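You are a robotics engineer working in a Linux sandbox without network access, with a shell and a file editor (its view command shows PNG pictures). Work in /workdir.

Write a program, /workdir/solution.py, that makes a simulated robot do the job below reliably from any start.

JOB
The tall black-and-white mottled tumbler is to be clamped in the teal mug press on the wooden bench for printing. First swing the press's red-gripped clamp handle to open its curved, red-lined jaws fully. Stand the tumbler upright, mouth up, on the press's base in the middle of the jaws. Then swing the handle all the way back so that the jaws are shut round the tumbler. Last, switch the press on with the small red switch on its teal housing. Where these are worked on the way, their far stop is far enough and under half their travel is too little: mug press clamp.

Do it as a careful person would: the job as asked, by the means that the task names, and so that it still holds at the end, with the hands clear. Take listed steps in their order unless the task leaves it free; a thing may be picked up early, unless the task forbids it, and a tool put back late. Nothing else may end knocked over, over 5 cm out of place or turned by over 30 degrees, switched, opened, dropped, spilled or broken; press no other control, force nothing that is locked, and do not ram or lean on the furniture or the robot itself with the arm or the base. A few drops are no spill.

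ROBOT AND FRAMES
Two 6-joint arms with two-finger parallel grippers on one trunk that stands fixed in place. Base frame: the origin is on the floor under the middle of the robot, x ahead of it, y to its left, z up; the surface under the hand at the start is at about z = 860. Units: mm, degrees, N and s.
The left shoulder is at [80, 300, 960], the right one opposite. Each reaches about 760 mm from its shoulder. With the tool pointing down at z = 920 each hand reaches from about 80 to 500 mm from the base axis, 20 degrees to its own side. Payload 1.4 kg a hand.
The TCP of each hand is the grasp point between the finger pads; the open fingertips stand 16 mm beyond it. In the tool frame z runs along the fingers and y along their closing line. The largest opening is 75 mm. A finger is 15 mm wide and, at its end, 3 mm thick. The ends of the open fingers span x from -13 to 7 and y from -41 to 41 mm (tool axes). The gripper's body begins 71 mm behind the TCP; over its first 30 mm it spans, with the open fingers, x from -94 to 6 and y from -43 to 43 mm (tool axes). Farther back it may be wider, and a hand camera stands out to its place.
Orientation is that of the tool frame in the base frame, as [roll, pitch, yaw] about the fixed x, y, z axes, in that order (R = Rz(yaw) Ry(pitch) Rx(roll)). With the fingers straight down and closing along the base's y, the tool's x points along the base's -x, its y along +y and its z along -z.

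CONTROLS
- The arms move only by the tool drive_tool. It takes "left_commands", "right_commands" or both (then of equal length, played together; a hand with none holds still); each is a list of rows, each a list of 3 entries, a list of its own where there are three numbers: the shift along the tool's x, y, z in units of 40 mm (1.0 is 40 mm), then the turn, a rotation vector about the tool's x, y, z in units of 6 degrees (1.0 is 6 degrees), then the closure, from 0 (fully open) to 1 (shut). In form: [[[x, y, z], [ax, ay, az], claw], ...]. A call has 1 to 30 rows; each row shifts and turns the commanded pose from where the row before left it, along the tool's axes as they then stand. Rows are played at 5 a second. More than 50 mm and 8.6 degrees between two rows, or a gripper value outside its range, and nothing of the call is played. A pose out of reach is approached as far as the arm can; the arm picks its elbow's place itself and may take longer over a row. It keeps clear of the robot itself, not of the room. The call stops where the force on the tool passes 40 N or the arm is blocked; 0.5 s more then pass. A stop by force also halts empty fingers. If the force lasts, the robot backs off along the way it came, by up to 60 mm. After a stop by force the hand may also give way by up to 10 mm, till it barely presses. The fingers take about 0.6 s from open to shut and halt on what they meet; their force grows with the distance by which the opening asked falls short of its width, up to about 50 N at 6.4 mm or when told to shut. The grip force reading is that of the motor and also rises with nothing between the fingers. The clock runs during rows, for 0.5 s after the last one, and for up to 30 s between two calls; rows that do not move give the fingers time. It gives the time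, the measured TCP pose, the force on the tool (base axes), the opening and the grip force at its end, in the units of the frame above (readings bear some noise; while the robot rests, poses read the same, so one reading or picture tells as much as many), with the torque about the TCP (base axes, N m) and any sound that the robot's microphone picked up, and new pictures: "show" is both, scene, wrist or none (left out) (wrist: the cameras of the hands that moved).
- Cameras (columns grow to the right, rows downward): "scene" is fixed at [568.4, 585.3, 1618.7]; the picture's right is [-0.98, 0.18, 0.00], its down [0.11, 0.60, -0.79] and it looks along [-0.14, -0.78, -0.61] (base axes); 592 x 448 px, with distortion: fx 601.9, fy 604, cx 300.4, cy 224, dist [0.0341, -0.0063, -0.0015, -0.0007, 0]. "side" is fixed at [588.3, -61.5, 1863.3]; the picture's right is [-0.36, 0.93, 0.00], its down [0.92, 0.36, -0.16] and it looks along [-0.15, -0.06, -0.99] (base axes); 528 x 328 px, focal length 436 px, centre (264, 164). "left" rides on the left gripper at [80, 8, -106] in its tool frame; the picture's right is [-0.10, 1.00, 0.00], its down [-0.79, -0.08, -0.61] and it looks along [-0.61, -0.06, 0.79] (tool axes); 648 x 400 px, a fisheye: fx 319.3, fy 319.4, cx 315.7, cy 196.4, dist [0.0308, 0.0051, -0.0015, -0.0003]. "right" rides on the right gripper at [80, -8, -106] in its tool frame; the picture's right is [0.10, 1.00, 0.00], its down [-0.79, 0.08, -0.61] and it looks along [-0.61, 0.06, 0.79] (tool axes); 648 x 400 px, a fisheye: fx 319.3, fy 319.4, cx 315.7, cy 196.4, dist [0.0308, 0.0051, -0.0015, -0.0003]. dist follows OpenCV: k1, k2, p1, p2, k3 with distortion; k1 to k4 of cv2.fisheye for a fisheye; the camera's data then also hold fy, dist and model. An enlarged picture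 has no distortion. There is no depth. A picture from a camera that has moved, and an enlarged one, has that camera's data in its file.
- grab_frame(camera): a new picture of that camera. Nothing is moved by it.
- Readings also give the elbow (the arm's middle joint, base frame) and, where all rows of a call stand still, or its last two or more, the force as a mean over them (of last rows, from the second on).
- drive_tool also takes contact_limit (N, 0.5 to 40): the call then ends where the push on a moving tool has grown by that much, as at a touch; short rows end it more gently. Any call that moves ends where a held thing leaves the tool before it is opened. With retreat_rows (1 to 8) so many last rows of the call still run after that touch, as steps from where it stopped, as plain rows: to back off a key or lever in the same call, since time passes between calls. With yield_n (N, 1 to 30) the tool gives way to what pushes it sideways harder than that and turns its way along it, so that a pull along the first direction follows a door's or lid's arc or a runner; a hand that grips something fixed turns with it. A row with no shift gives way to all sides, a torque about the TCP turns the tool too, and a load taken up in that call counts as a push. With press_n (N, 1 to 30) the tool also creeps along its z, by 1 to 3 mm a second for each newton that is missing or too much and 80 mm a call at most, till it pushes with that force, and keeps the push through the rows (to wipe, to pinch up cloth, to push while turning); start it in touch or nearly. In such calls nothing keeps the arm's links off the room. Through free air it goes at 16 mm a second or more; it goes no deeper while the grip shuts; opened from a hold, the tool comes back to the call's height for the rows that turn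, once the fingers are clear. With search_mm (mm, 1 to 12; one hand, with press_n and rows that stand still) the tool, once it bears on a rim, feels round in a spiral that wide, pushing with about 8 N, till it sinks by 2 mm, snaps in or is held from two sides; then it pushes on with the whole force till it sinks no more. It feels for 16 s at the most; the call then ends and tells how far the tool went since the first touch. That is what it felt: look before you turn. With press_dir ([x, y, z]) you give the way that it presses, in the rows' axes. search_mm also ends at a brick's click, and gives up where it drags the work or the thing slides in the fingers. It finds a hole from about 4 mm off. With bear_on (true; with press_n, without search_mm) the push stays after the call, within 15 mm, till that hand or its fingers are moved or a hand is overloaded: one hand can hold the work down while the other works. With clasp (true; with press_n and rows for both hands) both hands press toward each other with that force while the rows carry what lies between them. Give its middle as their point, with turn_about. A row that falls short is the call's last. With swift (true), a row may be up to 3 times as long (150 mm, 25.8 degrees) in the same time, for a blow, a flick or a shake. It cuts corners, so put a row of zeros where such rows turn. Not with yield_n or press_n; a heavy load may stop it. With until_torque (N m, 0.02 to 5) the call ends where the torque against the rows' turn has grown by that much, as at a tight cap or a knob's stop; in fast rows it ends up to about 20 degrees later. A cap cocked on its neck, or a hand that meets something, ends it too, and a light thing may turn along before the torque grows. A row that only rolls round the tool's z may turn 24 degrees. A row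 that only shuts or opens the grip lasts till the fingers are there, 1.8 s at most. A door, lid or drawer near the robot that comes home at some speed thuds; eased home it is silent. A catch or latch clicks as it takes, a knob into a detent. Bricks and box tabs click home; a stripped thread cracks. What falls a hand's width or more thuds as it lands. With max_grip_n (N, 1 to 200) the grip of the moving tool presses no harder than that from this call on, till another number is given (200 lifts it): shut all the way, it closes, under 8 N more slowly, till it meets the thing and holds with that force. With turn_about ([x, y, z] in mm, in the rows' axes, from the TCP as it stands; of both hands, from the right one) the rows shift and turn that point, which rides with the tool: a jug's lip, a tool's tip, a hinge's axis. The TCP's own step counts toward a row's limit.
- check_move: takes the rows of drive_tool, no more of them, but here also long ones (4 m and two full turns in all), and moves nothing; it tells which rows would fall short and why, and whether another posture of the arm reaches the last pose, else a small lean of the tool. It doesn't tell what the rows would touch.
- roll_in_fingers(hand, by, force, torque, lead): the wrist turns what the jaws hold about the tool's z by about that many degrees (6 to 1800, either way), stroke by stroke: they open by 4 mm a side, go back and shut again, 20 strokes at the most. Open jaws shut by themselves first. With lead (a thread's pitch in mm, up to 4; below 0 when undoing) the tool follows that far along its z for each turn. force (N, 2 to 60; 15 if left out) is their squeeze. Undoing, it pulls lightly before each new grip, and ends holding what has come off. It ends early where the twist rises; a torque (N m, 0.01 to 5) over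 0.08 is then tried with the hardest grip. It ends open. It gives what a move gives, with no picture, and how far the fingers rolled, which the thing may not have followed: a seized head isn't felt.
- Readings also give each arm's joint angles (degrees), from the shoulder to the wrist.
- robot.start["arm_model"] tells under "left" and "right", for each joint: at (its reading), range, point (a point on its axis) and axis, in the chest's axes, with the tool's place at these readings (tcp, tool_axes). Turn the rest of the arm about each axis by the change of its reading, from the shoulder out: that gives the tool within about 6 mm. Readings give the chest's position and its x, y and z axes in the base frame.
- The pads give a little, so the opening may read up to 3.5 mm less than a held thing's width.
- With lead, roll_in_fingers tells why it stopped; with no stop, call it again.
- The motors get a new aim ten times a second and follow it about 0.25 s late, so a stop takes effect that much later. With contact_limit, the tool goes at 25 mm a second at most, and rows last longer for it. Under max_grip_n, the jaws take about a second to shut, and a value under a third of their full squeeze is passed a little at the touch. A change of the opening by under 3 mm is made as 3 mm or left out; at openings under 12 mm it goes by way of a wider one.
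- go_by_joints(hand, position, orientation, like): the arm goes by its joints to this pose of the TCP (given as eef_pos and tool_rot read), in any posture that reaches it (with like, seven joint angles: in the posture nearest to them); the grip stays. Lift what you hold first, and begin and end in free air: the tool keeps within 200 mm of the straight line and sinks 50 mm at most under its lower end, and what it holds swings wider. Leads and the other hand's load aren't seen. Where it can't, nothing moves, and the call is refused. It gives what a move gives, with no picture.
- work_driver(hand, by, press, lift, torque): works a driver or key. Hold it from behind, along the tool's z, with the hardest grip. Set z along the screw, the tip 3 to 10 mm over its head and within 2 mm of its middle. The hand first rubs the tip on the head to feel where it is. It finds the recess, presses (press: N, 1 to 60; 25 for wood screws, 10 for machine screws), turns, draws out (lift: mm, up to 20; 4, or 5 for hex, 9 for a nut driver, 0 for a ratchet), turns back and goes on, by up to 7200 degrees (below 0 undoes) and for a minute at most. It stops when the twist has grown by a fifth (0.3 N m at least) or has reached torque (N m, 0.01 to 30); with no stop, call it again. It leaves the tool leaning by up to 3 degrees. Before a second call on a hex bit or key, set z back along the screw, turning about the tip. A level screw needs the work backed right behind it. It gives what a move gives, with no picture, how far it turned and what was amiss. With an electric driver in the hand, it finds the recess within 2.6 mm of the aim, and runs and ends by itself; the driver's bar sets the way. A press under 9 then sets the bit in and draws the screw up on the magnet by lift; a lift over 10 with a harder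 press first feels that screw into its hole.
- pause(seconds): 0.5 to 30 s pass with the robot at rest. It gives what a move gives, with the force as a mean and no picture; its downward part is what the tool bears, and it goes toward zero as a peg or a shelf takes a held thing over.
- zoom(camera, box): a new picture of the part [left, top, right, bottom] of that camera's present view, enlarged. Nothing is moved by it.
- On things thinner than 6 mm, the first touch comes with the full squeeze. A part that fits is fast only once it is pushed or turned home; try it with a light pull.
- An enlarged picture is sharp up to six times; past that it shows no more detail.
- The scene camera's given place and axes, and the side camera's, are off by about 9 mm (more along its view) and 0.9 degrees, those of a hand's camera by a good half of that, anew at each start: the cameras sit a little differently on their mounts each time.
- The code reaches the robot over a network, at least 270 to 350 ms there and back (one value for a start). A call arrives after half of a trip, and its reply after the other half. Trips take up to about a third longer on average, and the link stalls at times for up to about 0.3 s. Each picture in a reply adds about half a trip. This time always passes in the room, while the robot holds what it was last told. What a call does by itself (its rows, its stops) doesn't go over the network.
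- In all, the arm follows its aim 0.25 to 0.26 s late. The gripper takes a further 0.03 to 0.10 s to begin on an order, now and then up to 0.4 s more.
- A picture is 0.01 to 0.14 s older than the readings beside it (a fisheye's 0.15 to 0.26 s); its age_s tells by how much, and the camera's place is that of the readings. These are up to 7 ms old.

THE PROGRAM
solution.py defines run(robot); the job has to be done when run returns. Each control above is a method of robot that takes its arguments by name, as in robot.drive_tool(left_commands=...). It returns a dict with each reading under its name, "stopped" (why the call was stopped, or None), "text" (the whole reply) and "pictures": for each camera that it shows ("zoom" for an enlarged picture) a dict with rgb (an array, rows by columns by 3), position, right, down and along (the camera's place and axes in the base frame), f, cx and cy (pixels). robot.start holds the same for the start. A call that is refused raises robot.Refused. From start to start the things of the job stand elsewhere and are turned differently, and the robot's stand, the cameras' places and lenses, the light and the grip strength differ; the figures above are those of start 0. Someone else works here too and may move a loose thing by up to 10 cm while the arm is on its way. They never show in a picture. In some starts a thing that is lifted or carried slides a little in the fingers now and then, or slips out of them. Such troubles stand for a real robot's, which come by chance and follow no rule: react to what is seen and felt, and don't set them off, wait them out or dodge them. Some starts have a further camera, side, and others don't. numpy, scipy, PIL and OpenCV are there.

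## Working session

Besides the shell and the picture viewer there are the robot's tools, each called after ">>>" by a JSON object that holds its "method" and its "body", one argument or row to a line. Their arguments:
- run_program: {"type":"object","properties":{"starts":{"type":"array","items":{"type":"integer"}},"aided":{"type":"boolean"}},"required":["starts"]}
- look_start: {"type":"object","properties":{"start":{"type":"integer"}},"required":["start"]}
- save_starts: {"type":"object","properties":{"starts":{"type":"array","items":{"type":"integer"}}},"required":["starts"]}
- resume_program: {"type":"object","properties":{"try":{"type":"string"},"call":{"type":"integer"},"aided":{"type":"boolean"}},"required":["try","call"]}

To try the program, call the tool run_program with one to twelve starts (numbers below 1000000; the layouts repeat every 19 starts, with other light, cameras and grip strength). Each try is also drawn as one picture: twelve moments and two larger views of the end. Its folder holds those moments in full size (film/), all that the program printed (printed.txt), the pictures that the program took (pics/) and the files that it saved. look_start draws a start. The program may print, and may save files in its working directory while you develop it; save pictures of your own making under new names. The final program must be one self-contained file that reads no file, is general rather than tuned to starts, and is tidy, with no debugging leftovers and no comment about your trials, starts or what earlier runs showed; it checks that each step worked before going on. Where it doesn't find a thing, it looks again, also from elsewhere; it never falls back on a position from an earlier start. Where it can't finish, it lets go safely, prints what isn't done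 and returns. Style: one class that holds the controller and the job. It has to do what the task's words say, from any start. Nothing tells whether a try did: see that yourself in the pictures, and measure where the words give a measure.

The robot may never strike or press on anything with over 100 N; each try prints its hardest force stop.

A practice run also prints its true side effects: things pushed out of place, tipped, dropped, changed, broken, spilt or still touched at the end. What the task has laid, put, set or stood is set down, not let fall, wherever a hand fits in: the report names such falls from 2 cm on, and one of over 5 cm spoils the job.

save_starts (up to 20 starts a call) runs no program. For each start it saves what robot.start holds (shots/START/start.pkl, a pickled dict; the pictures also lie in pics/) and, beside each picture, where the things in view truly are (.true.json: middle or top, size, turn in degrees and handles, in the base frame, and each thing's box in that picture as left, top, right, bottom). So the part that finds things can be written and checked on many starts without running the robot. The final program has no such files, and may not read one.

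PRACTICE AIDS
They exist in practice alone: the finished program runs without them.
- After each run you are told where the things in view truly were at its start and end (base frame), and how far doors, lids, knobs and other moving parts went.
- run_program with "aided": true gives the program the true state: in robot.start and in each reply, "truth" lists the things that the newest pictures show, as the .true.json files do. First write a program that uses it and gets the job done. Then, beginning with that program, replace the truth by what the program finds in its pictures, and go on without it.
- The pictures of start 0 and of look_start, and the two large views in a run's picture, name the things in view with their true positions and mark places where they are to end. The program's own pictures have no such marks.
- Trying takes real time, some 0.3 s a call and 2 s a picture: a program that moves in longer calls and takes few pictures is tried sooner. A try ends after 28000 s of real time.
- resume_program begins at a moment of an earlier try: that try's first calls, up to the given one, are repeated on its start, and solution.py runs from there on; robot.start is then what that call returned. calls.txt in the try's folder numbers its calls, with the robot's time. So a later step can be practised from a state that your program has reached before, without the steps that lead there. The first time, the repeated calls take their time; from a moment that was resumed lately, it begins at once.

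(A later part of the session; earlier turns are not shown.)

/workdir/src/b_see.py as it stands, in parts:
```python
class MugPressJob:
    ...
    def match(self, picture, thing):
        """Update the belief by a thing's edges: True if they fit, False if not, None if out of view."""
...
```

>>> {"method": "run_program", "body": {
  "starts": [49,54,38,127,107,121],
  "aided": true
}}

```text
start 49: the program ran to its end; ended at 280 s after 103 calls; force stops 0; side effects: none; picture: runs/020_start49/film.png
truly, at the start (base frame, mm): mug press clamp middle [613.0, -125.0, 928.0], turned to 0.0 degrees (shut 0.0, open 40.0); tall tumbler middle [443.0, -168.0, 965.0], turned 64.0 degrees; mug press cuff top [640.0, -160.0, 882.0], turned -90.0 degrees; mug press power switch middle [560.0, -288.0, 912.0], turned to -0.0 degrees (shut 0.0, open 44.0); jar candle middle [497.0, 412.0, 900.0], turned -12.0 degrees; craft paint bottle middle [585.0, 370.0, 907.0], turned -160.0 degrees; badge blank middle [440.0, 100.0, 864.0], turned 90.0 degrees; craft bench column 3 top drawer middle [542.0, 275.0, 706.0], slid to 0.0 (shut 0.0, open 410.0); badge blank middle [515.0, 100.0, 864.0], turned 90.0 degrees; craft bench column 4 top drawer middle [547.0, -171.0, 727.0], slid to 0.0 (shut 0.0, open 410.0); badge press middle [635.0, 230.0, 922.0], turned -90.0 degrees; mug press middle [660.0, -200.0, 935.0], turned -90.0 degrees; badge blank middle [590.0, 100.0, 864.0], turned 90.0 degrees; twine spool middle [667.0, 389.0, 890.0], turned -154.0 degrees; tag engraver start button middle [564.0, 550.0, 913.0], slid to -0.0 (shut 0.0, open 3.0); badge press lever middle [691.0, 230.0, 1084.0], turned to -0.0 degrees (shut 0.0, open 65.0)
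truly, at the end (base frame, mm): mug press clamp middle [613.0, -125.0, 928.0], turned to 0.0 degrees (shut 0.0, open 40.0); tall tumbler middle [641.0, -165.0, 987.0], turned 59.0 degrees; mug press cuff top [640.0, -160.0, 882.0], turned -90.0 degrees; mug press power switch middle [560.0, -288.0, 920.0], turned to 44.0 degrees (shut 0.0, open 44.0); jar candle middle [497.0, 412.0, 900.0], turned -12.0 degrees; craft paint bottle middle [585.0, 370.0, 907.0], turned -160.0 degrees; badge blank middle [440.0, 100.0, 864.0], turned 90.0 degrees; craft bench column 3 top drawer middle [542.0, 275.0, 706.0], slid to 0.0 (shut 0.0, open 410.0); badge blank middle [515.0, 100.0, 864.0], turned 90.0 degrees; badge press middle [635.0, 230.0, 922.0], turned -90.0 degrees; badge blank middle [590.0, 100.0, 864.0], turned 90.0 degrees; twine spool middle [667.0, 389.0, 890.0], turned -154.0 degrees; tag engraver start button middle [564.0, 550.0, 913.0], slid to -0.0 (shut 0.0, open 3.0); badge press lever middle [691.0, 230.0, 1084.0], turned to -0.0 degrees (shut 0.0, open 65.0); pet tag middle [430.0, 660.0, 861.0], turned -90.0 degrees; mug press middle [660.0, -200.0, 935.0], turned -90.0 degrees
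truly, parts that move: mug press clamp turns from 0 (shut) to 40 (open) degrees: 0 at the start, 0 to 40 on the way, 0 at the end; mug press power switch turns from 0 (shut) to 44 (open) degrees: -0 at the start, -0 to 44 on the way, 44 at the end; craft bench column 3 top drawer slides from 0 (shut) to 410 (open) mm: 0 at the start, 0 to 0 on the way, 0 at the end; craft bench column 4 top drawer slides from 0 (shut) to 410 (open) mm: 0 at the start, 0 to 0 on the way, 0 at the end; tag engraver start button slides from 0 (shut) to 3 (open) mm: -0 at the start, -0 to -0 on the way, -0 at the end; badge press lever turns from 0 (shut) to 65 (open) degrees: -0 at the start, -0 to -0 on the way, -0 at the end
The tumbler is clamped in the press, and the press is on.
t 279.6 pics 95

start 54: the program ran to its end; ended at 353 s after 140 calls; force stops 0; side effects: none; picture: runs/020_start54/film.png
truly, at the start (base frame, mm): mug press clamp middle [613.0, -125.0, 928.0], turned to 0.0 degrees (shut 0.0, open 40.0); tall tumbler middle [443.0, -192.0, 965.0], turned -81.0 degrees; mug press cuff top [640.0, -160.0, 882.0], turned -90.0 degrees; mug press power switch middle [560.0, -288.0, 912.0], turned to -0.0 degrees (shut 0.0, open 44.0); jar candle middle [497.0, 412.0, 900.0], turned -12.0 degrees; craft paint bottle middle [585.0, 370.0, 907.0], turned -160.0 degrees; badge blank middle [440.0, 100.0, 864.0], turned 90.0 degrees; craft bench column 3 top drawer middle [542.0, 275.0, 706.0], slid to 0.0 (shut 0.0, open 410.0); badge blank middle [515.0, 100.0, 864.0], turned 90.0 degrees; craft bench column 4 top drawer middle [547.0, -171.0, 727.0], slid to 0.0 (shut 0.0, open 410.0); badge press middle [635.0, 230.0, 922.0], turned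 -90.0 degrees; mug press middle [660.0, -200.0, 935.0], turned -90.0 degrees; badge blank middle [590.0, 100.0, 864.0], turned 90.0 degrees; twine spool middle [667.0, 389.0, 890.0], turned -154.0 degrees; tag engraver start button middle [564.0, 550.0, 913.0], slid to -0.0 (shut 0.0, open 3.0); badge press lever middle [691.0, 230.0, 1084.0], turned to -0.0 degrees (shut 0.0, open 65.0)
truly, at the end (base frame, mm): mug press clamp middle [613.0, -126.0, 928.0], turned to 0.0 degrees (shut 0.0, open 40.0); tall tumbler middle [642.0, -166.0, 987.0], turned -63.0 degrees; mug press cuff top [640.0, -160.0, 882.0], turned -90.0 degrees; mug press power switch middle [560.0, -288.0, 920.0], turned to 44.0 degrees (shut 0.0, open 44.0); jar candle middle [497.0, 412.0, 900.0], turned -12.0 degrees; craft paint bottle middle [585.0, 370.0, 907.0], turned -160.0 degrees; badge blank middle [440.0, 100.0, 864.0], turned 90.0 degrees; craft bench column 3 top drawer middle [542.0, 275.0, 706.0], slid to 0.0 (shut 0.0, open 410.0); badge blank middle [515.0, 100.0, 864.0], turned 90.0 degrees; badge press middle [635.0, 230.0, 922.0], turned -90.0 degrees; badge blank middle [590.0, 100.0, 864.0], turned 90.0 degrees; twine spool middle [667.0, 389.0, 890.0], turned -154.0 degrees; tag engraver start button middle [564.0, 550.0, 913.0], slid to -0.0 (shut 0.0, open 3.0); badge press lever middle [691.0, 230.0, 1084.0], turned to -0.0 degrees (shut 0.0, open 65.0); mug press middle [660.0, -200.0, 935.0], turned -90.0 degrees; craft bench column 3 second drawer middle [542.0, 275.0, 523.0], slid to 0.0 (shut 0.0, open 410.0)
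truly, parts that move: mug press clamp turns from 0 (shut) to 40 (open) degrees: 0 at the start, 0 to 40 on the way, 0 at the end; mug press power switch turns from 0 (shut) to 44 (open) degrees: -0 at the start, -0 to 44 on the way, 44 at the end; craft bench column 3 top drawer slides from 0 (shut) to 410 (open) mm: 0 at the start, 0 to 0 on the way, 0 at the end; craft bench column 4 top drawer slides from 0 (shut) to 410 (open) mm: 0 at the start, 0 to 0 on the way, 0 at the end; tag engraver start button slides from 0 (shut) to 3 (open) mm: -0 at the start, -0 to -0 on the way, -0 at the end; badge press lever turns from 0 (shut) to 65 (open) degrees: -0 at the start, -0 to -0 on the way, -0 at the end; craft bench column 3 second drawer slides from 0 (shut) to 410 (open) mm: 0 at the start, 0 to 0 on the way, 0 at the end
The tumbler is clamped in the press, and the press is on.
t 352.5 pics 130

start 38: the program ran to its end; ended at 557 s after 228 calls; force stops 0; side effects: none; picture: runs/020_start38/film.png
truly, at the start (base frame, mm): mug press clamp middle [663.0, -125.0, 928.0], turned to 0.0 degrees (shut 0.0, open 40.0); tall tumbler middle [467.0, -26.0, 965.0], turned -40.0 degrees; mug press cuff top [690.0, -160.0, 882.0], turned -90.0 degrees; mug press power switch middle [610.0, -288.0, 912.0], turned to -0.0 degrees (shut 0.0, open 44.0); jar candle middle [547.0, 412.0, 900.0], turned -12.0 degrees; badge blank middle [490.0, 100.0, 864.0], turned 90.0 degrees; craft paint bottle middle [635.0, 370.0, 907.0], turned -160.0 degrees; badge blank middle [565.0, 100.0, 864.0], turned 90.0 degrees; craft bench column 3 top drawer middle [592.0, 275.0, 706.0], slid to 0.0 (shut 0.0, open 410.0); craft bench column 4 top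 drawer middle [597.0, -171.0, 727.0], slid to 0.0 (shut 0.0, open 410.0); badge press middle [685.0, 230.0, 922.0], turned -90.0 degrees; badge blank middle [640.0, 100.0, 864.0], turned 90.0 degrees; mug press middle [710.0, -200.0, 935.0], turned -90.0 degrees; twine spool middle [717.0, 389.0, 890.0], turned -154.0 degrees; tag engraver start button middle [614.0, 550.0, 913.0], slid to -0.0 (shut 0.0, open 3.0); pet tag middle [480.0, 660.0, 861.0], turned -90.0 degrees
truly, at the end (base frame, mm): mug press clamp middle [663.0, -126.0, 928.0], turned to 0.0 degrees (shut 0.0, open 40.0); tall tumbler middle [693.0, -167.0, 987.0], turned -7.0 degrees; mug press cuff top [690.0, -160.0, 882.0], turned -90.0 degrees; mug press power switch middle [610.0, -288.0, 920.0], turned to 44.0 degrees (shut 0.0, open 44.0); jar candle middle [547.0, 412.0, 900.0], turned -12.0 degrees; badge blank middle [490.0, 100.0, 864.0], turned 90.0 degrees; craft paint bottle middle [635.0, 370.0, 907.0], turned -160.0 degrees; badge blank middle [565.0, 100.0, 864.0], turned 90.0 degrees; craft bench column 3 top drawer middle [592.0, 275.0, 706.0], slid to 0.0 (shut 0.0, open 410.0); badge press middle [685.0, 230.0, 922.0], turned -90.0 degrees; badge blank middle [640.0, 100.0, 864.0], turned 90.0 degrees; twine spool middle [717.0, 389.0, 890.0], turned -154.0 degrees; tag engraver start button middle [614.0, 550.0, 913.0], slid to -0.0 (shut 0.0, open 3.0); pet tag middle [480.0, 660.0, 861.0], turned -90.0 degrees; badge press lever middle [741.0, 230.0, 1084.0], turned to -0.0 degrees (shut 0.0, open 65.0); craft bench column 3 second drawer middle [592.0, 275.0, 523.0], slid to 0.0 (shut 0.0, open 410.0)
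truly, parts that move: mug press clamp turns from 0 (shut) to 40 (open) degrees: 0 at the start, 0 to 40 on the way, 0 at the end; mug press power switch turns from 0 (shut) to 44 (open) degrees: -0 at the start, -0 to 44 on the way, 44 at the end; craft bench column 3 top drawer slides from 0 (shut) to 410 (open) mm: 0 at the start, 0 to 0 on the way, 0 at the end; craft bench column 4 top drawer slides from 0 (shut) to 410 (open) mm: 0 at the start, 0 to 0 on the way, 0 at the end; tag engraver start button slides from 0 (shut) to 3 (open) mm: -0 at the start, -0 to -0 on the way, -0 at the end; badge press lever turns from 0 (shut) to 65 (open) degrees: -0 at the start, -0 to -0 on the way, -0 at the end; craft bench column 3 second drawer slides from 0 (shut) to 410 (open) mm: 0 at the start, 0 to 0 on the way, 0 at the end
The tumbler is clamped in the press, and the press is on.
t 556.3 pics 197

start 127: the program ran to its end; ended at 424 s after 195 calls; force stops 0; side effects: none; picture: runs/020_start127/film.png
truly, at the start (base frame, mm): mug press clamp middle [663.0, -125.0, 928.0], turned to 0.0 degrees (shut 0.0, open 40.0); tall tumbler middle [460.0, -138.0, 965.0], turned 58.0 degrees; mug press cuff top [690.0, -160.0, 882.0], turned -90.0 degrees; mug press power switch middle [610.0, -288.0, 912.0], turned to -0.0 degrees (shut 0.0, open 44.0); jar candle middle [547.0, 412.0, 900.0], turned -12.0 degrees; badge blank middle [490.0, 100.0, 864.0], turned 90.0 degrees; craft paint bottle middle [635.0, 370.0, 907.0], turned -160.0 degrees; badge blank middle [565.0, 100.0, 864.0], turned 90.0 degrees; craft bench column 3 top drawer middle [592.0, 275.0, 706.0], slid to 0.0 (shut 0.0, open 410.0); craft bench column 4 top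 drawer middle [597.0, -171.0, 727.0], slid to 0.0 (shut 0.0, open 410.0); badge press middle [685.0, 230.0, 922.0], turned -90.0 degrees; badge blank middle [640.0, 100.0, 864.0], turned 90.0 degrees; mug press middle [710.0, -200.0, 935.0], turned -90.0 degrees; twine spool middle [717.0, 389.0, 890.0], turned -154.0 degrees; tag engraver start button middle [614.0, 550.0, 913.0], slid to -0.0 (shut 0.0, open 3.0); pet tag middle [480.0, 660.0, 861.0], turned -90.0 degrees
truly, at the end (base frame, mm): mug press clamp middle [663.0, -126.0, 928.0], turned to 0.0 degrees (shut 0.0, open 40.0); tall tumbler middle [692.0, -166.0, 987.0], turned 56.0 degrees; mug press cuff top [689.0, -160.0, 882.0], turned -90.0 degrees; mug press power switch middle [610.0, -288.0, 920.0], turned to 44.0 degrees (shut 0.0, open 44.0); jar candle middle [547.0, 412.0, 900.0], turned -12.0 degrees; badge blank middle [490.0, 100.0, 864.0], turned 90.0 degrees; craft paint bottle middle [635.0, 370.0, 907.0], turned -160.0 degrees; badge blank middle [565.0, 100.0, 864.0], turned 90.0 degrees; craft bench column 3 top drawer middle [592.0, 275.0, 706.0], slid to 0.0 (shut 0.0, open 410.0); badge press middle [685.0, 230.0, 922.0], turned -90.0 degrees; badge blank middle [640.0, 100.0, 864.0], turned 90.0 degrees; twine spool middle [717.0, 389.0, 890.0], turned -154.0 degrees; tag engraver start button middle [614.0, 550.0, 913.0], slid to -0.0 (shut 0.0, open 3.0); pet tag middle [480.0, 660.0, 861.0], turned -90.0 degrees; badge press lever middle [741.0, 230.0, 1084.0], turned to -0.0 degrees (shut 0.0, open 65.0); craft bench column 3 second drawer middle [592.0, 275.0, 523.0], slid to 0.0 (shut 0.0, open 410.0)
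truly, parts that move: mug press clamp turns from 0 (shut) to 40 (open) degrees: 0 at the start, 0 to 40 on the way, 0 at the end; mug press power switch turns from 0 (shut) to 44 (open) degrees: -0 at the start, -0 to 44 on the way, 44 at the end; craft bench column 3 top drawer slides from 0 (shut) to 410 (open) mm: 0 at the start, 0 to 0 on the way, 0 at the end; craft bench column 4 top drawer slides from 0 (shut) to 410 (open) mm: 0 at the start, 0 to 0 on the way, 0 at the end; tag engraver start button slides from 0 (shut) to 3 (open) mm: -0 at the start, -0 to -0 on the way, -0 at the end; badge press lever turns from 0 (shut) to 65 (open) degrees: -0 at the start, -0 to -0 on the way, -0 at the end; craft bench column 3 second drawer slides from 0 (shut) to 410 (open) mm: 0 at the start, 0 to 0 on the way, 0 at the end
The tumbler is clamped in the press, and the press is on.
t 423.6 pics 187

start 107: the program ran to its end; ended at 388 s after 167 calls; force stops 0; side effects: none; picture: runs/020_start107/film.png
truly, at the start (base frame, mm): mug press clamp middle [613.0, -125.0, 928.0], turned to 0.0 degrees (shut 0.0, open 40.0); tall tumbler middle [393.0, -64.0, 965.0], turned 149.0 degrees; mug press cuff top [640.0, -160.0, 882.0], turned -90.0 degrees; mug press power switch middle [560.0, -288.0, 912.0], turned to -0.0 degrees (shut 0.0, open 44.0); jar candle middle [497.0, 412.0, 900.0], turned -12.0 degrees; craft paint bottle middle [585.0, 370.0, 907.0], turned -160.0 degrees; badge blank middle [440.0, 100.0, 864.0], turned 90.0 degrees; craft bench column 3 top drawer middle [542.0, 275.0, 706.0], slid to 0.0 (shut 0.0, open 410.0); badge blank middle [515.0, 100.0, 864.0], turned 90.0 degrees; craft bench column 4 top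 drawer middle [547.0, -171.0, 727.0], slid to 0.0 (shut 0.0, open 410.0); badge press middle [635.0, 230.0, 922.0], turned -90.0 degrees; mug press middle [660.0, -200.0, 935.0], turned -90.0 degrees; badge blank middle [590.0, 100.0, 864.0], turned 90.0 degrees; twine spool middle [667.0, 389.0, 890.0], turned -154.0 degrees; tag engraver start button middle [564.0, 550.0, 913.0], slid to -0.0 (shut 0.0, open 3.0); badge press lever middle [691.0, 230.0, 1084.0], turned to -0.0 degrees (shut 0.0, open 65.0)
truly, at the end (base frame, mm): mug press clamp middle [613.0, -126.0, 928.0], turned to 0.0 degrees (shut 0.0, open 40.0); tall tumbler middle [641.0, -165.0, 987.0], turned 130.0 degrees; mug press cuff top [640.0, -160.0, 882.0], turned -90.0 degrees; mug press power switch middle [560.0, -288.0, 920.0], turned to 44.0 degrees (shut 0.0, open 44.0); jar candle middle [497.0, 412.0, 900.0], turned -12.0 degrees; craft paint bottle middle [585.0, 370.0, 907.0], turned -160.0 degrees; badge blank middle [440.0, 100.0, 864.0], turned 90.0 degrees; craft bench column 3 top drawer middle [542.0, 275.0, 706.0], slid to 0.0 (shut 0.0, open 410.0); badge blank middle [515.0, 100.0, 864.0], turned 90.0 degrees; badge press middle [635.0, 230.0, 922.0], turned -90.0 degrees; badge blank middle [590.0, 100.0, 864.0], turned 90.0 degrees; twine spool middle [667.0, 389.0, 890.0], turned -154.0 degrees; tag engraver start button middle [564.0, 550.0, 913.0], slid to -0.0 (shut 0.0, open 3.0); badge press lever middle [691.0, 230.0, 1084.0], turned to -0.0 degrees (shut 0.0, open 65.0); mug press middle [660.0, -200.0, 935.0], turned -90.0 degrees; craft bench column 3 second drawer middle [542.0, 275.0, 523.0], slid to 0.0 (shut 0.0, open 410.0)
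truly, parts that move: mug press clamp turns from 0 (shut) to 40 (open) degrees: 0 at the start, 0 to 40 on the way, 0 at the end; mug press power switch turns from 0 (shut) to 44 (open) degrees: -0 at the start, -0 to 44 on the way, 44 at the end; craft bench column 3 top drawer slides from 0 (shut) to 410 (open) mm: 0 at the start, 0 to 0 on the way, 0 at the end; craft bench column 4 top drawer slides from 0 (shut) to 410 (open) mm: 0 at the start, 0 to 0 on the way, 0 at the end; tag engraver start button slides from 0 (shut) to 3 (open) mm: -0 at the start, -0 to -0 on the way, -0 at the end; badge press lever turns from 0 (shut) to 65 (open) degrees: -0 at the start, -0 to -0 on the way, -0 at the end; craft bench column 3 second drawer slides from 0 (shut) to 410 (open) mm: 0 at the start, 0 to 0 on the way, 0 at the end
The tumbler is clamped in the press, and the press is on.
t 387.3 pics 149

start 121: the program ran to its end; ended at 263 s after 97 calls; force stops 0; side effects: none; picture: runs/020_start121/film.png
truly, at the start (base frame, mm): mug press clamp middle [613.0, -125.0, 928.0], turned to 0.0 degrees (shut 0.0, open 40.0); tall tumbler middle [454.0, -72.0, 965.0], turned -96.0 degrees; mug press cuff top [640.0, -160.0, 882.0], turned -90.0 degrees; mug press power switch middle [560.0, -288.0, 912.0], turned to -0.0 degrees (shut 0.0, open 44.0); jar candle middle [497.0, 412.0, 900.0], turned -12.0 degrees; craft paint bottle middle [585.0, 370.0, 907.0], turned -160.0 degrees; badge blank middle [440.0, 100.0, 864.0], turned 90.0 degrees; craft bench column 3 top drawer middle [542.0, 275.0, 706.0], slid to 0.0 (shut 0.0, open 410.0); badge blank middle [515.0, 100.0, 864.0], turned 90.0 degrees; craft bench column 4 top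 drawer middle [547.0, -171.0, 727.0], slid to 0.0 (shut 0.0, open 410.0); badge press middle [635.0, 230.0, 922.0], turned -90.0 degrees; mug press middle [660.0, -200.0, 935.0], turned -90.0 degrees; badge blank middle [590.0, 100.0, 864.0], turned 90.0 degrees; twine spool middle [667.0, 389.0, 890.0], turned -154.0 degrees; tag engraver start button middle [564.0, 550.0, 913.0], slid to -0.0 (shut 0.0, open 3.0); pet tag middle [430.0, 660.0, 861.0], turned -90.0 degrees
truly, at the end (base frame, mm): mug press clamp middle [613.0, -126.0, 928.0], turned to 0.0 degrees (shut 0.0, open 40.0); tall tumbler middle [642.0, -165.0, 987.0], turned -112.0 degrees; mug press cuff top [640.0, -160.0, 882.0], turned -90.0 degrees; mug press power switch middle [560.0, -288.0, 920.0], turned to 44.0 degrees (shut 0.0, open 44.0); jar candle middle [497.0, 412.0, 900.0], turned -12.0 degrees; craft paint bottle middle [585.0, 370.0, 907.0], turned -160.0 degrees; badge blank middle [440.0, 100.0, 864.0], turned 90.0 degrees; craft bench column 3 top drawer middle [542.0, 275.0, 706.0], slid to 0.0 (shut 0.0, open 410.0); badge blank middle [515.0, 100.0, 864.0], turned 90.0 degrees; badge press middle [635.0, 230.0, 922.0], turned -90.0 degrees; badge blank middle [590.0, 100.0, 864.0], turned 90.0 degrees; twine spool middle [667.0, 389.0, 890.0], turned -154.0 degrees; tag engraver start button middle [564.0, 550.0, 913.0], slid to -0.0 (shut 0.0, open 3.0); pet tag middle [430.0, 660.0, 861.0], turned -90.0 degrees; badge press lever middle [691.0, 230.0, 1084.0], turned to -0.0 degrees (shut 0.0, open 65.0); mug press middle [660.0, -200.0, 935.0], turned -90.0 degrees
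truly, parts that move: mug press clamp turns from 0 (shut) to 40 (open) degrees: 0 at the start, 0 to 40 on the way, 0 at the end; mug press power switch turns from 0 (shut) to 44 (open) degrees: -0 at the start, -0 to 44 on the way, 44 at the end; craft bench column 3 top drawer slides from 0 (shut) to 410 (open) mm: 0 at the start, 0 to 0 on the way, 0 at the end; craft bench column 4 top drawer slides from 0 (shut) to 410 (open) mm: 0 at the start, 0 to 0 on the way, 0 at the end; tag engraver start button slides from 0 (shut) to 3 (open) mm: -0 at the start, -0 to -0 on the way, -0 at the end; badge press lever turns from 0 (shut) to 65 (open) degrees: -0 at the start, -0 to -0 on the way, -0 at the end
The tumbler is clamped in the press, and the press is on.
t 262.6 pics 85
```

```bash
cd /workdir && cp -r src src_v4 && python dev/sum.py 020; for d in runs/020*; do echo $d slips $(grep -c "INJECT slip" $d/trace.txt) nudges $(grep -c "INJECT nudge" $d/trace.txt) letgo $(grep -c "let_go/set_down/grip\|let_go/grip" $d/trace.txt); done; cat dev/sum.py; awk '{print $2}' runs/020_start127/trace.txt | grep "/" | cut -d/ -f1-3 | uniq -c | awk '{printf "%s:%s ", $1,$2}'
```

```text
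020_start107 catch [13, 17, 24, 27, 30, 29, 15] sw [4, 7, 8] seat (2.0, -4.0) maxtilt 12.0 moves [([460.0, -90.0], [490.0, -153.0])] picks 0 stops [] bad 74 side False  round
020_start121 catch [9, 18, 26, 31, 29, 29, 16] sw [5, 7, 9, 11] seat (2.0, -5.0) maxtilt 1.0 moves [] picks 0 stops [] bad 2 side False  
020_start127 catch [9, 18, 29, 26, 28, 15] sw [4, 10, 7] seat (3.0, -5.0) maxtilt 9.0 moves [([439.0, 20.0], [444.0, 30.0])] picks 0 stops [] bad 96 side False  
020_start38 catch [9, 19, 25, 26, 29, 22] sw [3, 7, 10] seat (3.0, -6.0) maxtilt 2.0 moves [([543.0, -145.0], [535.0, -144.0])] picks 0 stops [] bad 51 side False  round
020_start49 catch [13, 17, 23, 28, 29, 31, 15] sw [4, 7, 7] seat (2.0, -3.0) maxtilt 2.0 moves [] picks 0 stops [] bad 2 side False  
020_start54 catch [10, 18, 25, 28, 29, 20] sw [3, 5] seat (2.0, -6.0) maxtilt 2.0 moves [] picks 0 stops [] bad 10 side False  
runs/020_start107 slips 5 nudges 1 letgo 1
runs/020_start121 slips 0 nudges 0 letgo 0
runs/020_start127 slips 5 nudges 1 letgo 2
runs/020_start38 slips 4 nudges 3 letgo 6
runs/020_start49 slips 1 nudges 0 letgo 0
runs/020_start54 slips 4 nudges 1 letgo 2
import sys,re,glob
for d in sorted(sum([glob.glob(f'runs/{a}*') for a in sys.argv[1:]],[])):
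    L=open(d+'/trace.txt').read().split('\n'); 
    F=lambda l:[float(x) for x in re.search(r' F \[([^\]]*)\]',l).group(1).split()]
    nrm=lambda v:round(sum(x*x for x in v)**.5)
    cs=[nrm(F(l)) for l in L if 'free_catc/strain' in l]; sw=[nrm(F(l)) for l in L if 'switch_on/strain' in l]
    T=[l for l in L if 'TRUE cup' in l]
    seat=None; g=re.findall(r'TRUE cup \[([^\]]*)\] tilt (\S+) foot (\S+)(?: press \[([^\]]*)\])?',' '.join(T))
    moves=[]
    for a,b in zip(g,g[1:]):
        pa,pb=[[float(x) for x in t[0].split(',')] for t in(a,b)]
        if float(a[2])<862 and float(b[2])<862 and nrm([pa[0]-pb[0],pa[1]-pb[1]])>6: moves.append((pa,pb))
    i=next((k for k,l in enumerate(L) if 'shut_clam' in l),None)
    if i:
        for l in L[i:]:
            m=re.search(r'TRUE cup \[([^\]]*)\].* press \[([^\]]*)\]',l)
            if m: a,b=[[float(x) for x in t.split(',')] for t in m.groups()]; seat=(a[0]-b[0],a[1]-b[1]); break
    print(d[5:],'catch',cs,'sw',sw,'seat',seat,'maxtilt',max([float(t[1]) for t in g]+[0]),'moves',moves,'picks',sum('close_in_/grip' in l for l in L),'stops',[l[:40]+l[l.index('stopped'):][:70] for l in L if 'stopped' in l],'bad',sum(l.count(':-') for l in L),'side','si[' in L[0], 'recover' if any('recover' in l for l in L) else '', 'round' if any('look_roun' in l for l in L) else '')
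1:c:+0.61/93] 2:open_clam/park_cup/pick_cup 1:c:+0.52/116] 1:open_clam/park_cup/pick_cup 1:c:+0.53/116] 1:open_clam/park_cup/pick_cup 1:p:+0.75/231 1:open_clam/park_cup/pick_cup 1:c:+0.63/57] 1:open_clam/park_cup/pick_cup 1:c:+0.81/26] 2:open_clam/park_cup/pick_cup 1:open_clam/park_cup/carry 1:c:+0.86/78] 1:open_clam/park_cup/carry 1:c:-0.49/76] 3:open_clam/park_cup/set_down 1:c:+0.84/25] 1:open_clam/park_cup/set_down 1:pen_clam/park_cup/set_down 1:c:-0.44/116] 1:open_clam/free_catc/reach_for 1:pen_clam/free_catc/reach_for 1:c:-0.43/92] 1:pen_clam/free_catc/reach_for 1:c:-0.45/73] 1:open_clam/free_catc/reach_for 1:c:+0.85/91] 1:open_clam/free_catc/reach_for 1:c:+0.82/90] 1:open_clam/free_catc/reach_for 1:c:+0.87/90] 1:open_clam/free_catc/reach_for 1:c:+0.83/48] 1:open_clam/free_catc/_d 1:open_clam/free_catc/grip_hand 6:open_clam/free_catc/strain 1:open_clam/free_catc/_d 3:open_clam/free_catc/leave_han 1:37ri[p:+0.80/133] 1:open_clam/swing_han/reach_for 1:pen_clam/swing_han/reach_for 1:c:-0.42/26] 1:open_clam/swing_han/reach_for 1:c:?0.00/0] 1:open_clam/swing_han/reach_for 1:c:?0.00/0] 1:open_clam/swing_han/reach_for 1:c:?0.00/0] 1:open_clam/swing_han/reach_for 1:c:?0.00/0] 1:open_clam/swing_han/reach_for 1:c:?0.00/0] 1:open_clam/swing_han/relax 1:open_clam/swing_han/grip_hand 1:open_clam/swing_han/_d 3:open_clam/swing_han/leave_han 1:48ri[p:+0.72/107] 1:stand_cup/pick_cup/grip 1:stand_cup/pick_cup/travel 1:c:+0.56/52] 1:stand_cup/pick_cup/travel 1:c:-0.45/116] 1:stand_cup/pick_cup/servo 1:c:+0.76/76] 1:stand_cup/pick_cup/servo 1:c:+0.80/56] 1:stand_cup/pick_cup/servo 1:c:-0.12/41] 1:stand_cup/pick_cup/relax 1:stand_cup/pick_cup/grip 1:stand_cup/seat_cup/carry 1:c:+0.64/73] 1:stand_cup/seat_cup/carry 1:c:+0.63/73] 1:stand_cup/seat_cup/carry 1:c:+0.82/77] 1:stand_cup/seat_cup/carry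 1:c:+0.73/66] 1:stand_cup/seat_cup/servo 1:c:+0.91/79] 1:stand_cup/seat_cup/servo 1:c:+0.85/78] 1:stand_cup/seat_cup/servo 1:c:+0.82/76] 1:stand_cup/seat_cup/servo 1:c:-0.31/64] 1:stand_cup/let_go/_d 3:stand_cup/let_go/set_down 1:c:+1.00/19] 2:stand_cup/let_go/set_down 1:c:+0.76/116] 1:stand_cup/pick_cup/grip 1:stand_cup/pick_cup/travel 1:c:+0.78/116] 1:stand_cup/pick_cup/servo 1:c:+0.66/76] 1:stand_cup/pick_cup/servo 1:c:+0.62/77] 1:stand_cup/pick_cup/servo 1:c:+0.80/55] 1:stand_cup/pick_cup/servo 1:c:+0.78/54] 1:stand_cup/pick_cup/servo 1:c:+0.89/27] 1:stand_cup/pick_cup/servo 1:c:+1.00/25] 1:stand_cup/pick_cup/relax 1:stand_cup/pick_cup/grip 1:stand_cup/seat_cup/carry 1:c:+0.87/76] 1:stand_cup/seat_cup/carry 1:c:+0.96/76] 1:stand_cup/seat_cup/servo 1:c:+0.95/77] 1:stand_cup/seat_cup/servo 1:c:+0.88/76] 1:stand_cup/seat_cup/servo 1:c:+0.88/76] 1:stand_cup/seat_cup/servo 1:c:-0.34/65] 1:stand_cup/seat_cup/servo 1:c:-0.04/67] 1:stand_cup/seat_cup/servo 1:c:-0.07/69] 1:stand_cup/seat_cup/servo 1:c:-0.05/64] 1:stand_cup/seat_cup/servo 1:c:-0.12/56] 1:stand_cup/seat_cup/servo 1:c:-0.15/54] 1:stand_cup/seat_cup/servo 1:c:-0.17/53] 1:stand_cup/seat_cup/servo 1:c:-0.17/53] 3:stand_cup/seat_cup/set_down 1:c:-0.06/35] 1:stand_cup/seat_cup/set_down 1:tand_cup/seat_cup/set_down 1:c:-0.29/104] 1:stand_cup/pick_cup/grip 1:stand_cup/pick_cup/servo 1:c:-0.09/78] 1:stand_cup/pick_cup/servo 1:c:-0.32/60] 1:stand_cup/pick_cup/servo 1:c:+0.77/75] 1:stand_cup/let_go/relax 1:stand_cup/let_go/grip 1:stand_cup/let_go/back_off 1:c:+0.68/99] 1:stand_cup/pick_cup/grip 1:stand_cup/pick_cup/servo 1:c:+0.52/75] 1:stand_cup/pick_cup/servo 1:c:+0.56/75] 1:stand_cup/pick_cup/servo 1:c:+0.87/55] 1:stand_cup/pick_cup/servo 1:c:+0.89/54] 1:stand_cup/pick_cup/servo 1:c:+0.96/23] 1:stand_cup/pick_cup/relax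 1:stand_cup/pick_cup/grip 1:stand_cup/seat_cup/servo 1:c:+0.80/66] 1:stand_cup/seat_cup/servo 1:c:+0.80/64] 1:stand_cup/seat_cup/servo 1:c:+0.80/49] 3:stand_cup/seat_cup/set_down 1:c:+0.85/26] 1:stand_cup/seat_cup/set_down 1:tand_cup/seat_cup/set_down 1:c:+0.78/85] 1:shut_clam/swing_han/reach_for 1:hut_clam/swing_han/reach_for 1:c:+0.74/80] 1:shut_clam/swing_han/reach_for 1:c:+0.96/23] 1:shut_clam/swing_han/reach_for 1:c:+1.00/22] 1:shut_clam/swing_han/reach_for 1:c:+1.00/22] 1:shut_clam/swing_han/reach_for 1:c:+0.74/19] 1:shut_clam/swing_han/reach_for 1:c:+0.90/20] 1:shut_clam/swing_han/relax 1:shut_clam/swing_han/grip_hand 1:shut_clam/swing_han/_d 3:shut_clam/swing_han/leave_han 1:175ri[p:+0.59/129] 1:switch_on/grip/_d 1:switch_on/travel/_d 1:c:+0.74/85] 1:switch_on/_d 1:c:+0.73/85] 1:switch_on/servo/_d 1:c:+0.75/69] 1:switch_on/servo/_d 1:c:+0.85/60] 1:switch_on/_d 3:switch_on/strain/_d 1:switch_on/relax/_d 2:switch_on/_d 1:withdraw/travel/_d 1:c:+0.73/85] 
```

```bash
cd /workdir && n=$(grep -n "c:-0.34/65" runs/020_start127/trace.txt | head -1 | cut -d: -f1); sed -E 's/ H \[[^]]*\]//; s/ +/ /g; s/ P \[[^]]*\]//; s/p:[+-][0-9.]+\/[0-9]+ ?//g; s/ lead \[[^]]*\]//; s/ press \[.*//' runs/020_start127/trace.txt | sed -n "$((n-5)),$((n+38))p" | cut -c1-300
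```

```text
 95sc[c:+0.88/76] 96ri[slide-3/0.79 c:+0.96/24] cup [ 597.2 -148.4 901.6] [-0.5 0.1] inhand [-1.9 -0.3 -3. ] TRUE cup [590.0, -151.0] tilt 1 foot 898.0
236.1 stand_cup/seat_cup/servo/_d 1 [ 599.5 -148. 1005.9 15.7 15.5] F [-0.4 0.1 -0.1] o 68.3 g 50.1 
 97sc[c:+0.88/76] 98ri[slide3/0.80 c:-0.00/0] 99sc[c:+0.89/76] 100ri[slide0/0.79 c:+0.92/24] cup [ 597.4 -149.5 890.6] [-0.4 -0.6] inhand [ 1.4 -0.5 -1.8] TRUE cup [590.0, -151.0] tilt 1 foot 890.0
 INJECT slip row 2 of 11
241.2 stand_cup/seat_cup/servo/_d 9 [ 685.6 -144.3 1035.4 14.3 12.6] F [-10.2 -1.6 -0.1] o 65.3 g 43.8 
 101sc[c:-0.34/65] 102ri[slide24/0.58 c:-0.12/24] 103sc[c:-0.16/64 c:-0.23/66] 104ri[slide0/0.59 c:-0.12/24 slide18/0.48 c:-0.12/24] cup [ 685.6 -144.6 895.4] [-3.2 -1.2] inhand [24.5 0. 4.8] TRUE cup [650.0, -152.0] tilt 8 foot 880.0
 INJECT slip row 0 of 4
245.8 stand_cup/seat_cup/servo/_d 2 [ 689.5 -146.9 1054.7 13.6 12.6] F [-0.7 0. 1.5] o 65.8 g 50.1 
 105sc[c:-0.04/67] 106ri[slide6/0.64 c:-0.25/24] 107sc[c:-0.04/67 c:-0.22/63] 108ri[slide3/0.67 c:-0.29/24 slide18/0.71 c:-0.43/23] cup [ 690.1 -147.3 905.8] [-3.3 -0.8] inhand [33.1 0.2 7.3] TRUE cup [650.0, -155.0] tilt 7 foot 880.0
249.7 stand_cup/seat_cup/servo/_d 2 [ 688.7 -146.2 1054.5 13.5 13.2] F [-2.1 -0.5 -0.3] o 65.8 g 50.0 
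 109sc[c:-0.07/69] 110ri[slide0/0.67 c:-0.29/24] 111sc[c:-0.01/68 c:-0.28/65] 112ri[slide0/0.67 c:-0.29/24 slide18/0.72 c:-0.33/24] cup [ 689.7 -146.9 907.1] [-2.9 -0.9] inhand [33.1 0.2 7.3] TRUE cup [649.0, -156.0] tilt 8 foot 880.0
253.8 stand_cup/seat_cup/servo/_d 3 [ 699.8 -151. 1055.4 13.7 14.5] F [-10. -0.6 -0.1] o 65.8 g 49.8 
 113sc[c:-0.05/64] 114ri[slide0/0.67 c:-0.00/0] 115sc[c:-0.12/50 c:-0.22/63] 116ri[slide0/0.67 c:-0.24/25 slide18/0.72 c:-0.39/23] cup [ 698.1 -150.8 907.2] [-1.1 -1.4] inhand [33.1 0.2 7.3] TRUE cup [657.0, -159.0] tilt 9 foot 879.0
257.8 stand_cup/seat_cup/servo/_d 2 [ 703. -159.7 1056.1 12.9 14. ] F [1.4 1.2 3. ] o 65.8 g 49.6 
 117sc[c:-0.12/56] 118ri[slide0/0.65 c:-0.21/24] 119sc[c:-0.20/54 c:-0.21/57] 120ri[slide0/0.65 c:-0.32/25 slide18/0.67 c:-0.42/24] cup [ 702.8 -160.3 907.1] [-2. -0.9] inhand [33.1 0.2 7.3] TRUE cup [661.0, -167.0] tilt 9 foot 880.0
261.7 stand_cup/seat_cup/servo/_d 2 [ 702.7 -158. 1055.8 12.4 14. ] F [-2.6 -0.2 2.1] o 65.8 g 49.8 
 121sc[c:-0.15/54] 122ri[slide0/0.63 c:-0.00/0] 123sc[c:-0.17/54 c:-0.24/58] 124ri[slide0/0.64 c:-0.00/0 slide18/0.69 c:-0.36/22] cup [ 702.7 -159. 907. ] [-2.1 -0.4] inhand [33.1 0.2 7.3] TRUE cup [661.0, -166.0] tilt 9 foot 880.0
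265.6 stand_cup/seat_cup/servo/_d 2 [ 703.7 -159.8 1055.6 11.9 13.6] F [2.3 1.3 3.8] o 65.8 g 49.7 
 125sc[c:-0.17/53] 126ri[slide-3/0.62 c:-0.28/25] 127sc[c:-0.19/53 c:-0.22/58] 128ri[slide0/0.63 c:-0.24/25 slide21/0.65 c:-0.39/23] cup [ 703.4 -160.3 910. ] [-2.3 -0.8] inhand [30.3 0.2 6.5] TRUE cup [661.0, -166.0] tilt 9 foot 880.0
269.5 stand_cup/seat_cup/servo/_d 2 [ 704.3 -159.1 1055.9 12.3 13. ] F [0.4 0.7 3. ] o 65.5 g 50.0 
 129sc[c:-0.17/53] 130ri[slide3/0.58 c:-0.20/25] 131sc[c:-0.23/52 c:-0.20/55] 132ri[slide0/0.59 c:-0.28/25 slide24/0.61 c:-0.39/23] cup [ 704.7 -159.7 907.1] [-3. -0.7] inhand [33.1 0.2 7.3] TRUE cup [661.0, -166.0] tilt 9 foot 880.0
274.7 stand_cup/seat_cup/set_down/_d 8 [ 707.7 -158.2 1055.3 12.6 10.6] F [-1.1 0.5 4.4] o 65.5 g 50.0 
276.2 stand_cup/seat_cup/set_down/relax/_d 1 [ 707.7 -157.8 1056.3 12.8 10.4] F [-4.7 -0.8 -1.4] o 65.5 g 49.4 
279.4 stand_cup/seat_cup/set_down/grip/_d 0 [ 707.5 -156.6 1056.7 12.9 10.4] F [-0.5 0.1 -0.1] o 75.0 g 0.1 
 133ri[c:-0.06/35] 134sc[c:-0.13/54 c:-0.30/50] 135ri[c:-0.09/35 c:-0.20/35] cup [ 719.9 -155. 882. ] [0. 0.] inhand [56.3 0.5 22.2] TRUE cup [662.0, -166.0] tilt 9 foot 880.0
283.2 stand_cup/seat_cup/set_down/_d 6 [ 668.7 -166.2 1039. 12.1 13. ] F [6.5 1.4 0.6] o 75.0 g 0.1 
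285.2 tand_cup/seat_cup/set_down/back_off/_d 4 [ 599.8 -183.1 1023.1 11.5 15.7] F [6.7 0.9 0.7] o 75.0 g 0.1 
 136sc[c:-0.29/104] 137ri[c:+0.58/76] 138sc[c:-0.17/78 c:-0.19/104] 139ri[c:+0.57/76 c:+0.55/76] 140sc[c:-0.18/79 c:-0.26/104] 141ri[c:+0.58/76 c:+0.57/76] cup [ 714.7 -166.4 882. ] [-0.2 0. ] inhand [ -4.5 -6.7 119.2] TRUE cup [645.0, -172.0] tilt 0 foot 882.0
291.3 stand_cup/pick_cup/grip/_d 0 [ 598.9 -181.4 1023.3 11.2 15.2] F [4.3 0.6 0.2] o 75.0 g 0.0 
295.5 stand_cup/pick_cup/servo/_d 15 [ 623.7 -151.5 973.5 -20.2 17.6] F [-8. -5.3 -0.1] o 75.0 g 0.2 
 142ri[c:-0.09/78] 143sc[c:-0.15/78 c:-0.29/94] 144ri[c:-0.10/78 c:+0.56/64] cup [ 712.2 -177.5 882. ] [-0.2 -0.1] inhand [-49.4 3.3 79.4] TRUE cup [645.0, -172.0] tilt 0 foot 882.0
299.3 stand_cup/pick_cup/servo/_d 3 [ 620.2 -159.2 984.7 -19.2 16.8] F [ 3.1 1.9 -0.1] o 75.0 g 0.0 
 145ri[c:-0.32/60] 146sc[c:-0.25/83 c:+0.61/79] 147ri[c:-0.31/68 c:+0.91/53] cup [ 652.3 -168.4 882. ] [-1.1 0.4] inhand [-21.9 -1.4 30. ] TRUE cup [645.0, -172.0] tilt 0 foot 882.0
303.6 stand_cup/pick_cup/servo/_d 6 [ 565.8 -140.6 989.4 -18.3 15.8] F [ 5.6 2.9 -0.8] o 75.0 g 0.1 
 148ri[c:+0.77/75] cup [ 652.7 -168.4 882. ] [-1.2 0.4] inhand [-31.4 1.7 85.3] TRUE cup [645.0, -172.0] tilt 0 foot 882.0
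305.1 stand_cup/let_go/relax/_d 1 [ 565. -142.2 987.3 -18.8 16.1] F [-0.6 -1.2 0. ] o 75.0 g 0.1 
307.3 stand_cup/let_go/grip/_d 0 [ 565. -142.1 987.5 -18.7 16. ] F [-0.8 -0.9 -0.6] o 75.0 g 0.1 
309.7 stand_cup/let_go/back_off/_d 6 [ 497.4 -121.5 982.9 -18.3 16.8] F [ 4.6 2.5 -0.2] o 75.0 g 0.1 
 149sc[c:+0.68/99] 150ri[c:+0.72/114] cup [ 651.9 -168.2 882.1] [-0.9 0.4] inhand [-60.1 2.6 150.5] TRUE cup [645.0, -172.0] tilt 0 foot 882.0
312.8 stand_cup/pick_cup/grip/_d 0 [ 497.1 -120.8 982.8 -18.1 16.7] F [ 3.3 2. -0.5] o 75.0 g 0.0 
315.6 stand_cup/pick_cup/servo/_d 8 [ 561.6 -159.8 985.8 -8. 16.4] F [-4. -1. 0.7] o 75.0 g 0.0 
 151ri[c:+0.52/75] cup [ 652. -167.9 882.1] [-0.9 0.4] inhand [-34.1 3.2 85.5] TRUE cup [645.0, -172.0] tilt 0 foot 882.0
317.4 stand_cup/pick_cup/servo/_d 1 [ 563. -156.5 993.5 -7.4 15.7] F [ 0.6 0.4 -3. ] o 75.0 g 0.0 
 152ri[c:+0.56/75] cup [ 652.2 -167.8 882.1] [-0.9 0.3] inhand [-28. 0.3 85.5] TRUE cup [645.0, -172.0] tilt 0 foot 882.0
```

```bash
cd /workdir && python - <<'EOF'
import re,glob
tot=0
for d in sorted(glob.glob('runs/01[3467]*')+glob.glob('runs/020*')):
    L=open(d+'/trace.txt').read().split('\n'); held=False; out=[]; inj=False
    for l in L:
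        m=re.match(r' *([\d.]+) (\S+) .* o (\S+) g (\S+)',l)
        if m: held=60<float(m.group(3))<72 and float(m.group(4))>30; t=m.group(1); inj=inj and held; continue
        if 'INJECT slip' in l: inj=True; held=True
        if held and 'ri[' in l:
            tot+=1
            pics=re.findall(r'\d+(\w\w)\[([^\]]*)\]',l); last={n:re.findall(r'c:(.)',b) for n,b in pics}
            if not any(v and v[-1]=='+' for v in last.values()): out.append(t+('i' if inj else ''))
    if out: print(d,out)
print(tot)
EOF
```

```text
runs/013_start30 ['43.0']
runs/017_start40 ['170.2i']
runs/017_start54 ['184.8i', '188.9i', '194.6i']
runs/020_start107 ['223.1i', '227.8i', '231.9i', '236.2i', '240.4i', '244.6i', '249.8i', '253.9i']
runs/020_start127 ['241.2i', '245.8i', '249.7i', '253.8i', '257.8i', '261.7i', '265.6i', '269.5i']
runs/020_start38 ['271.5i']
436
```

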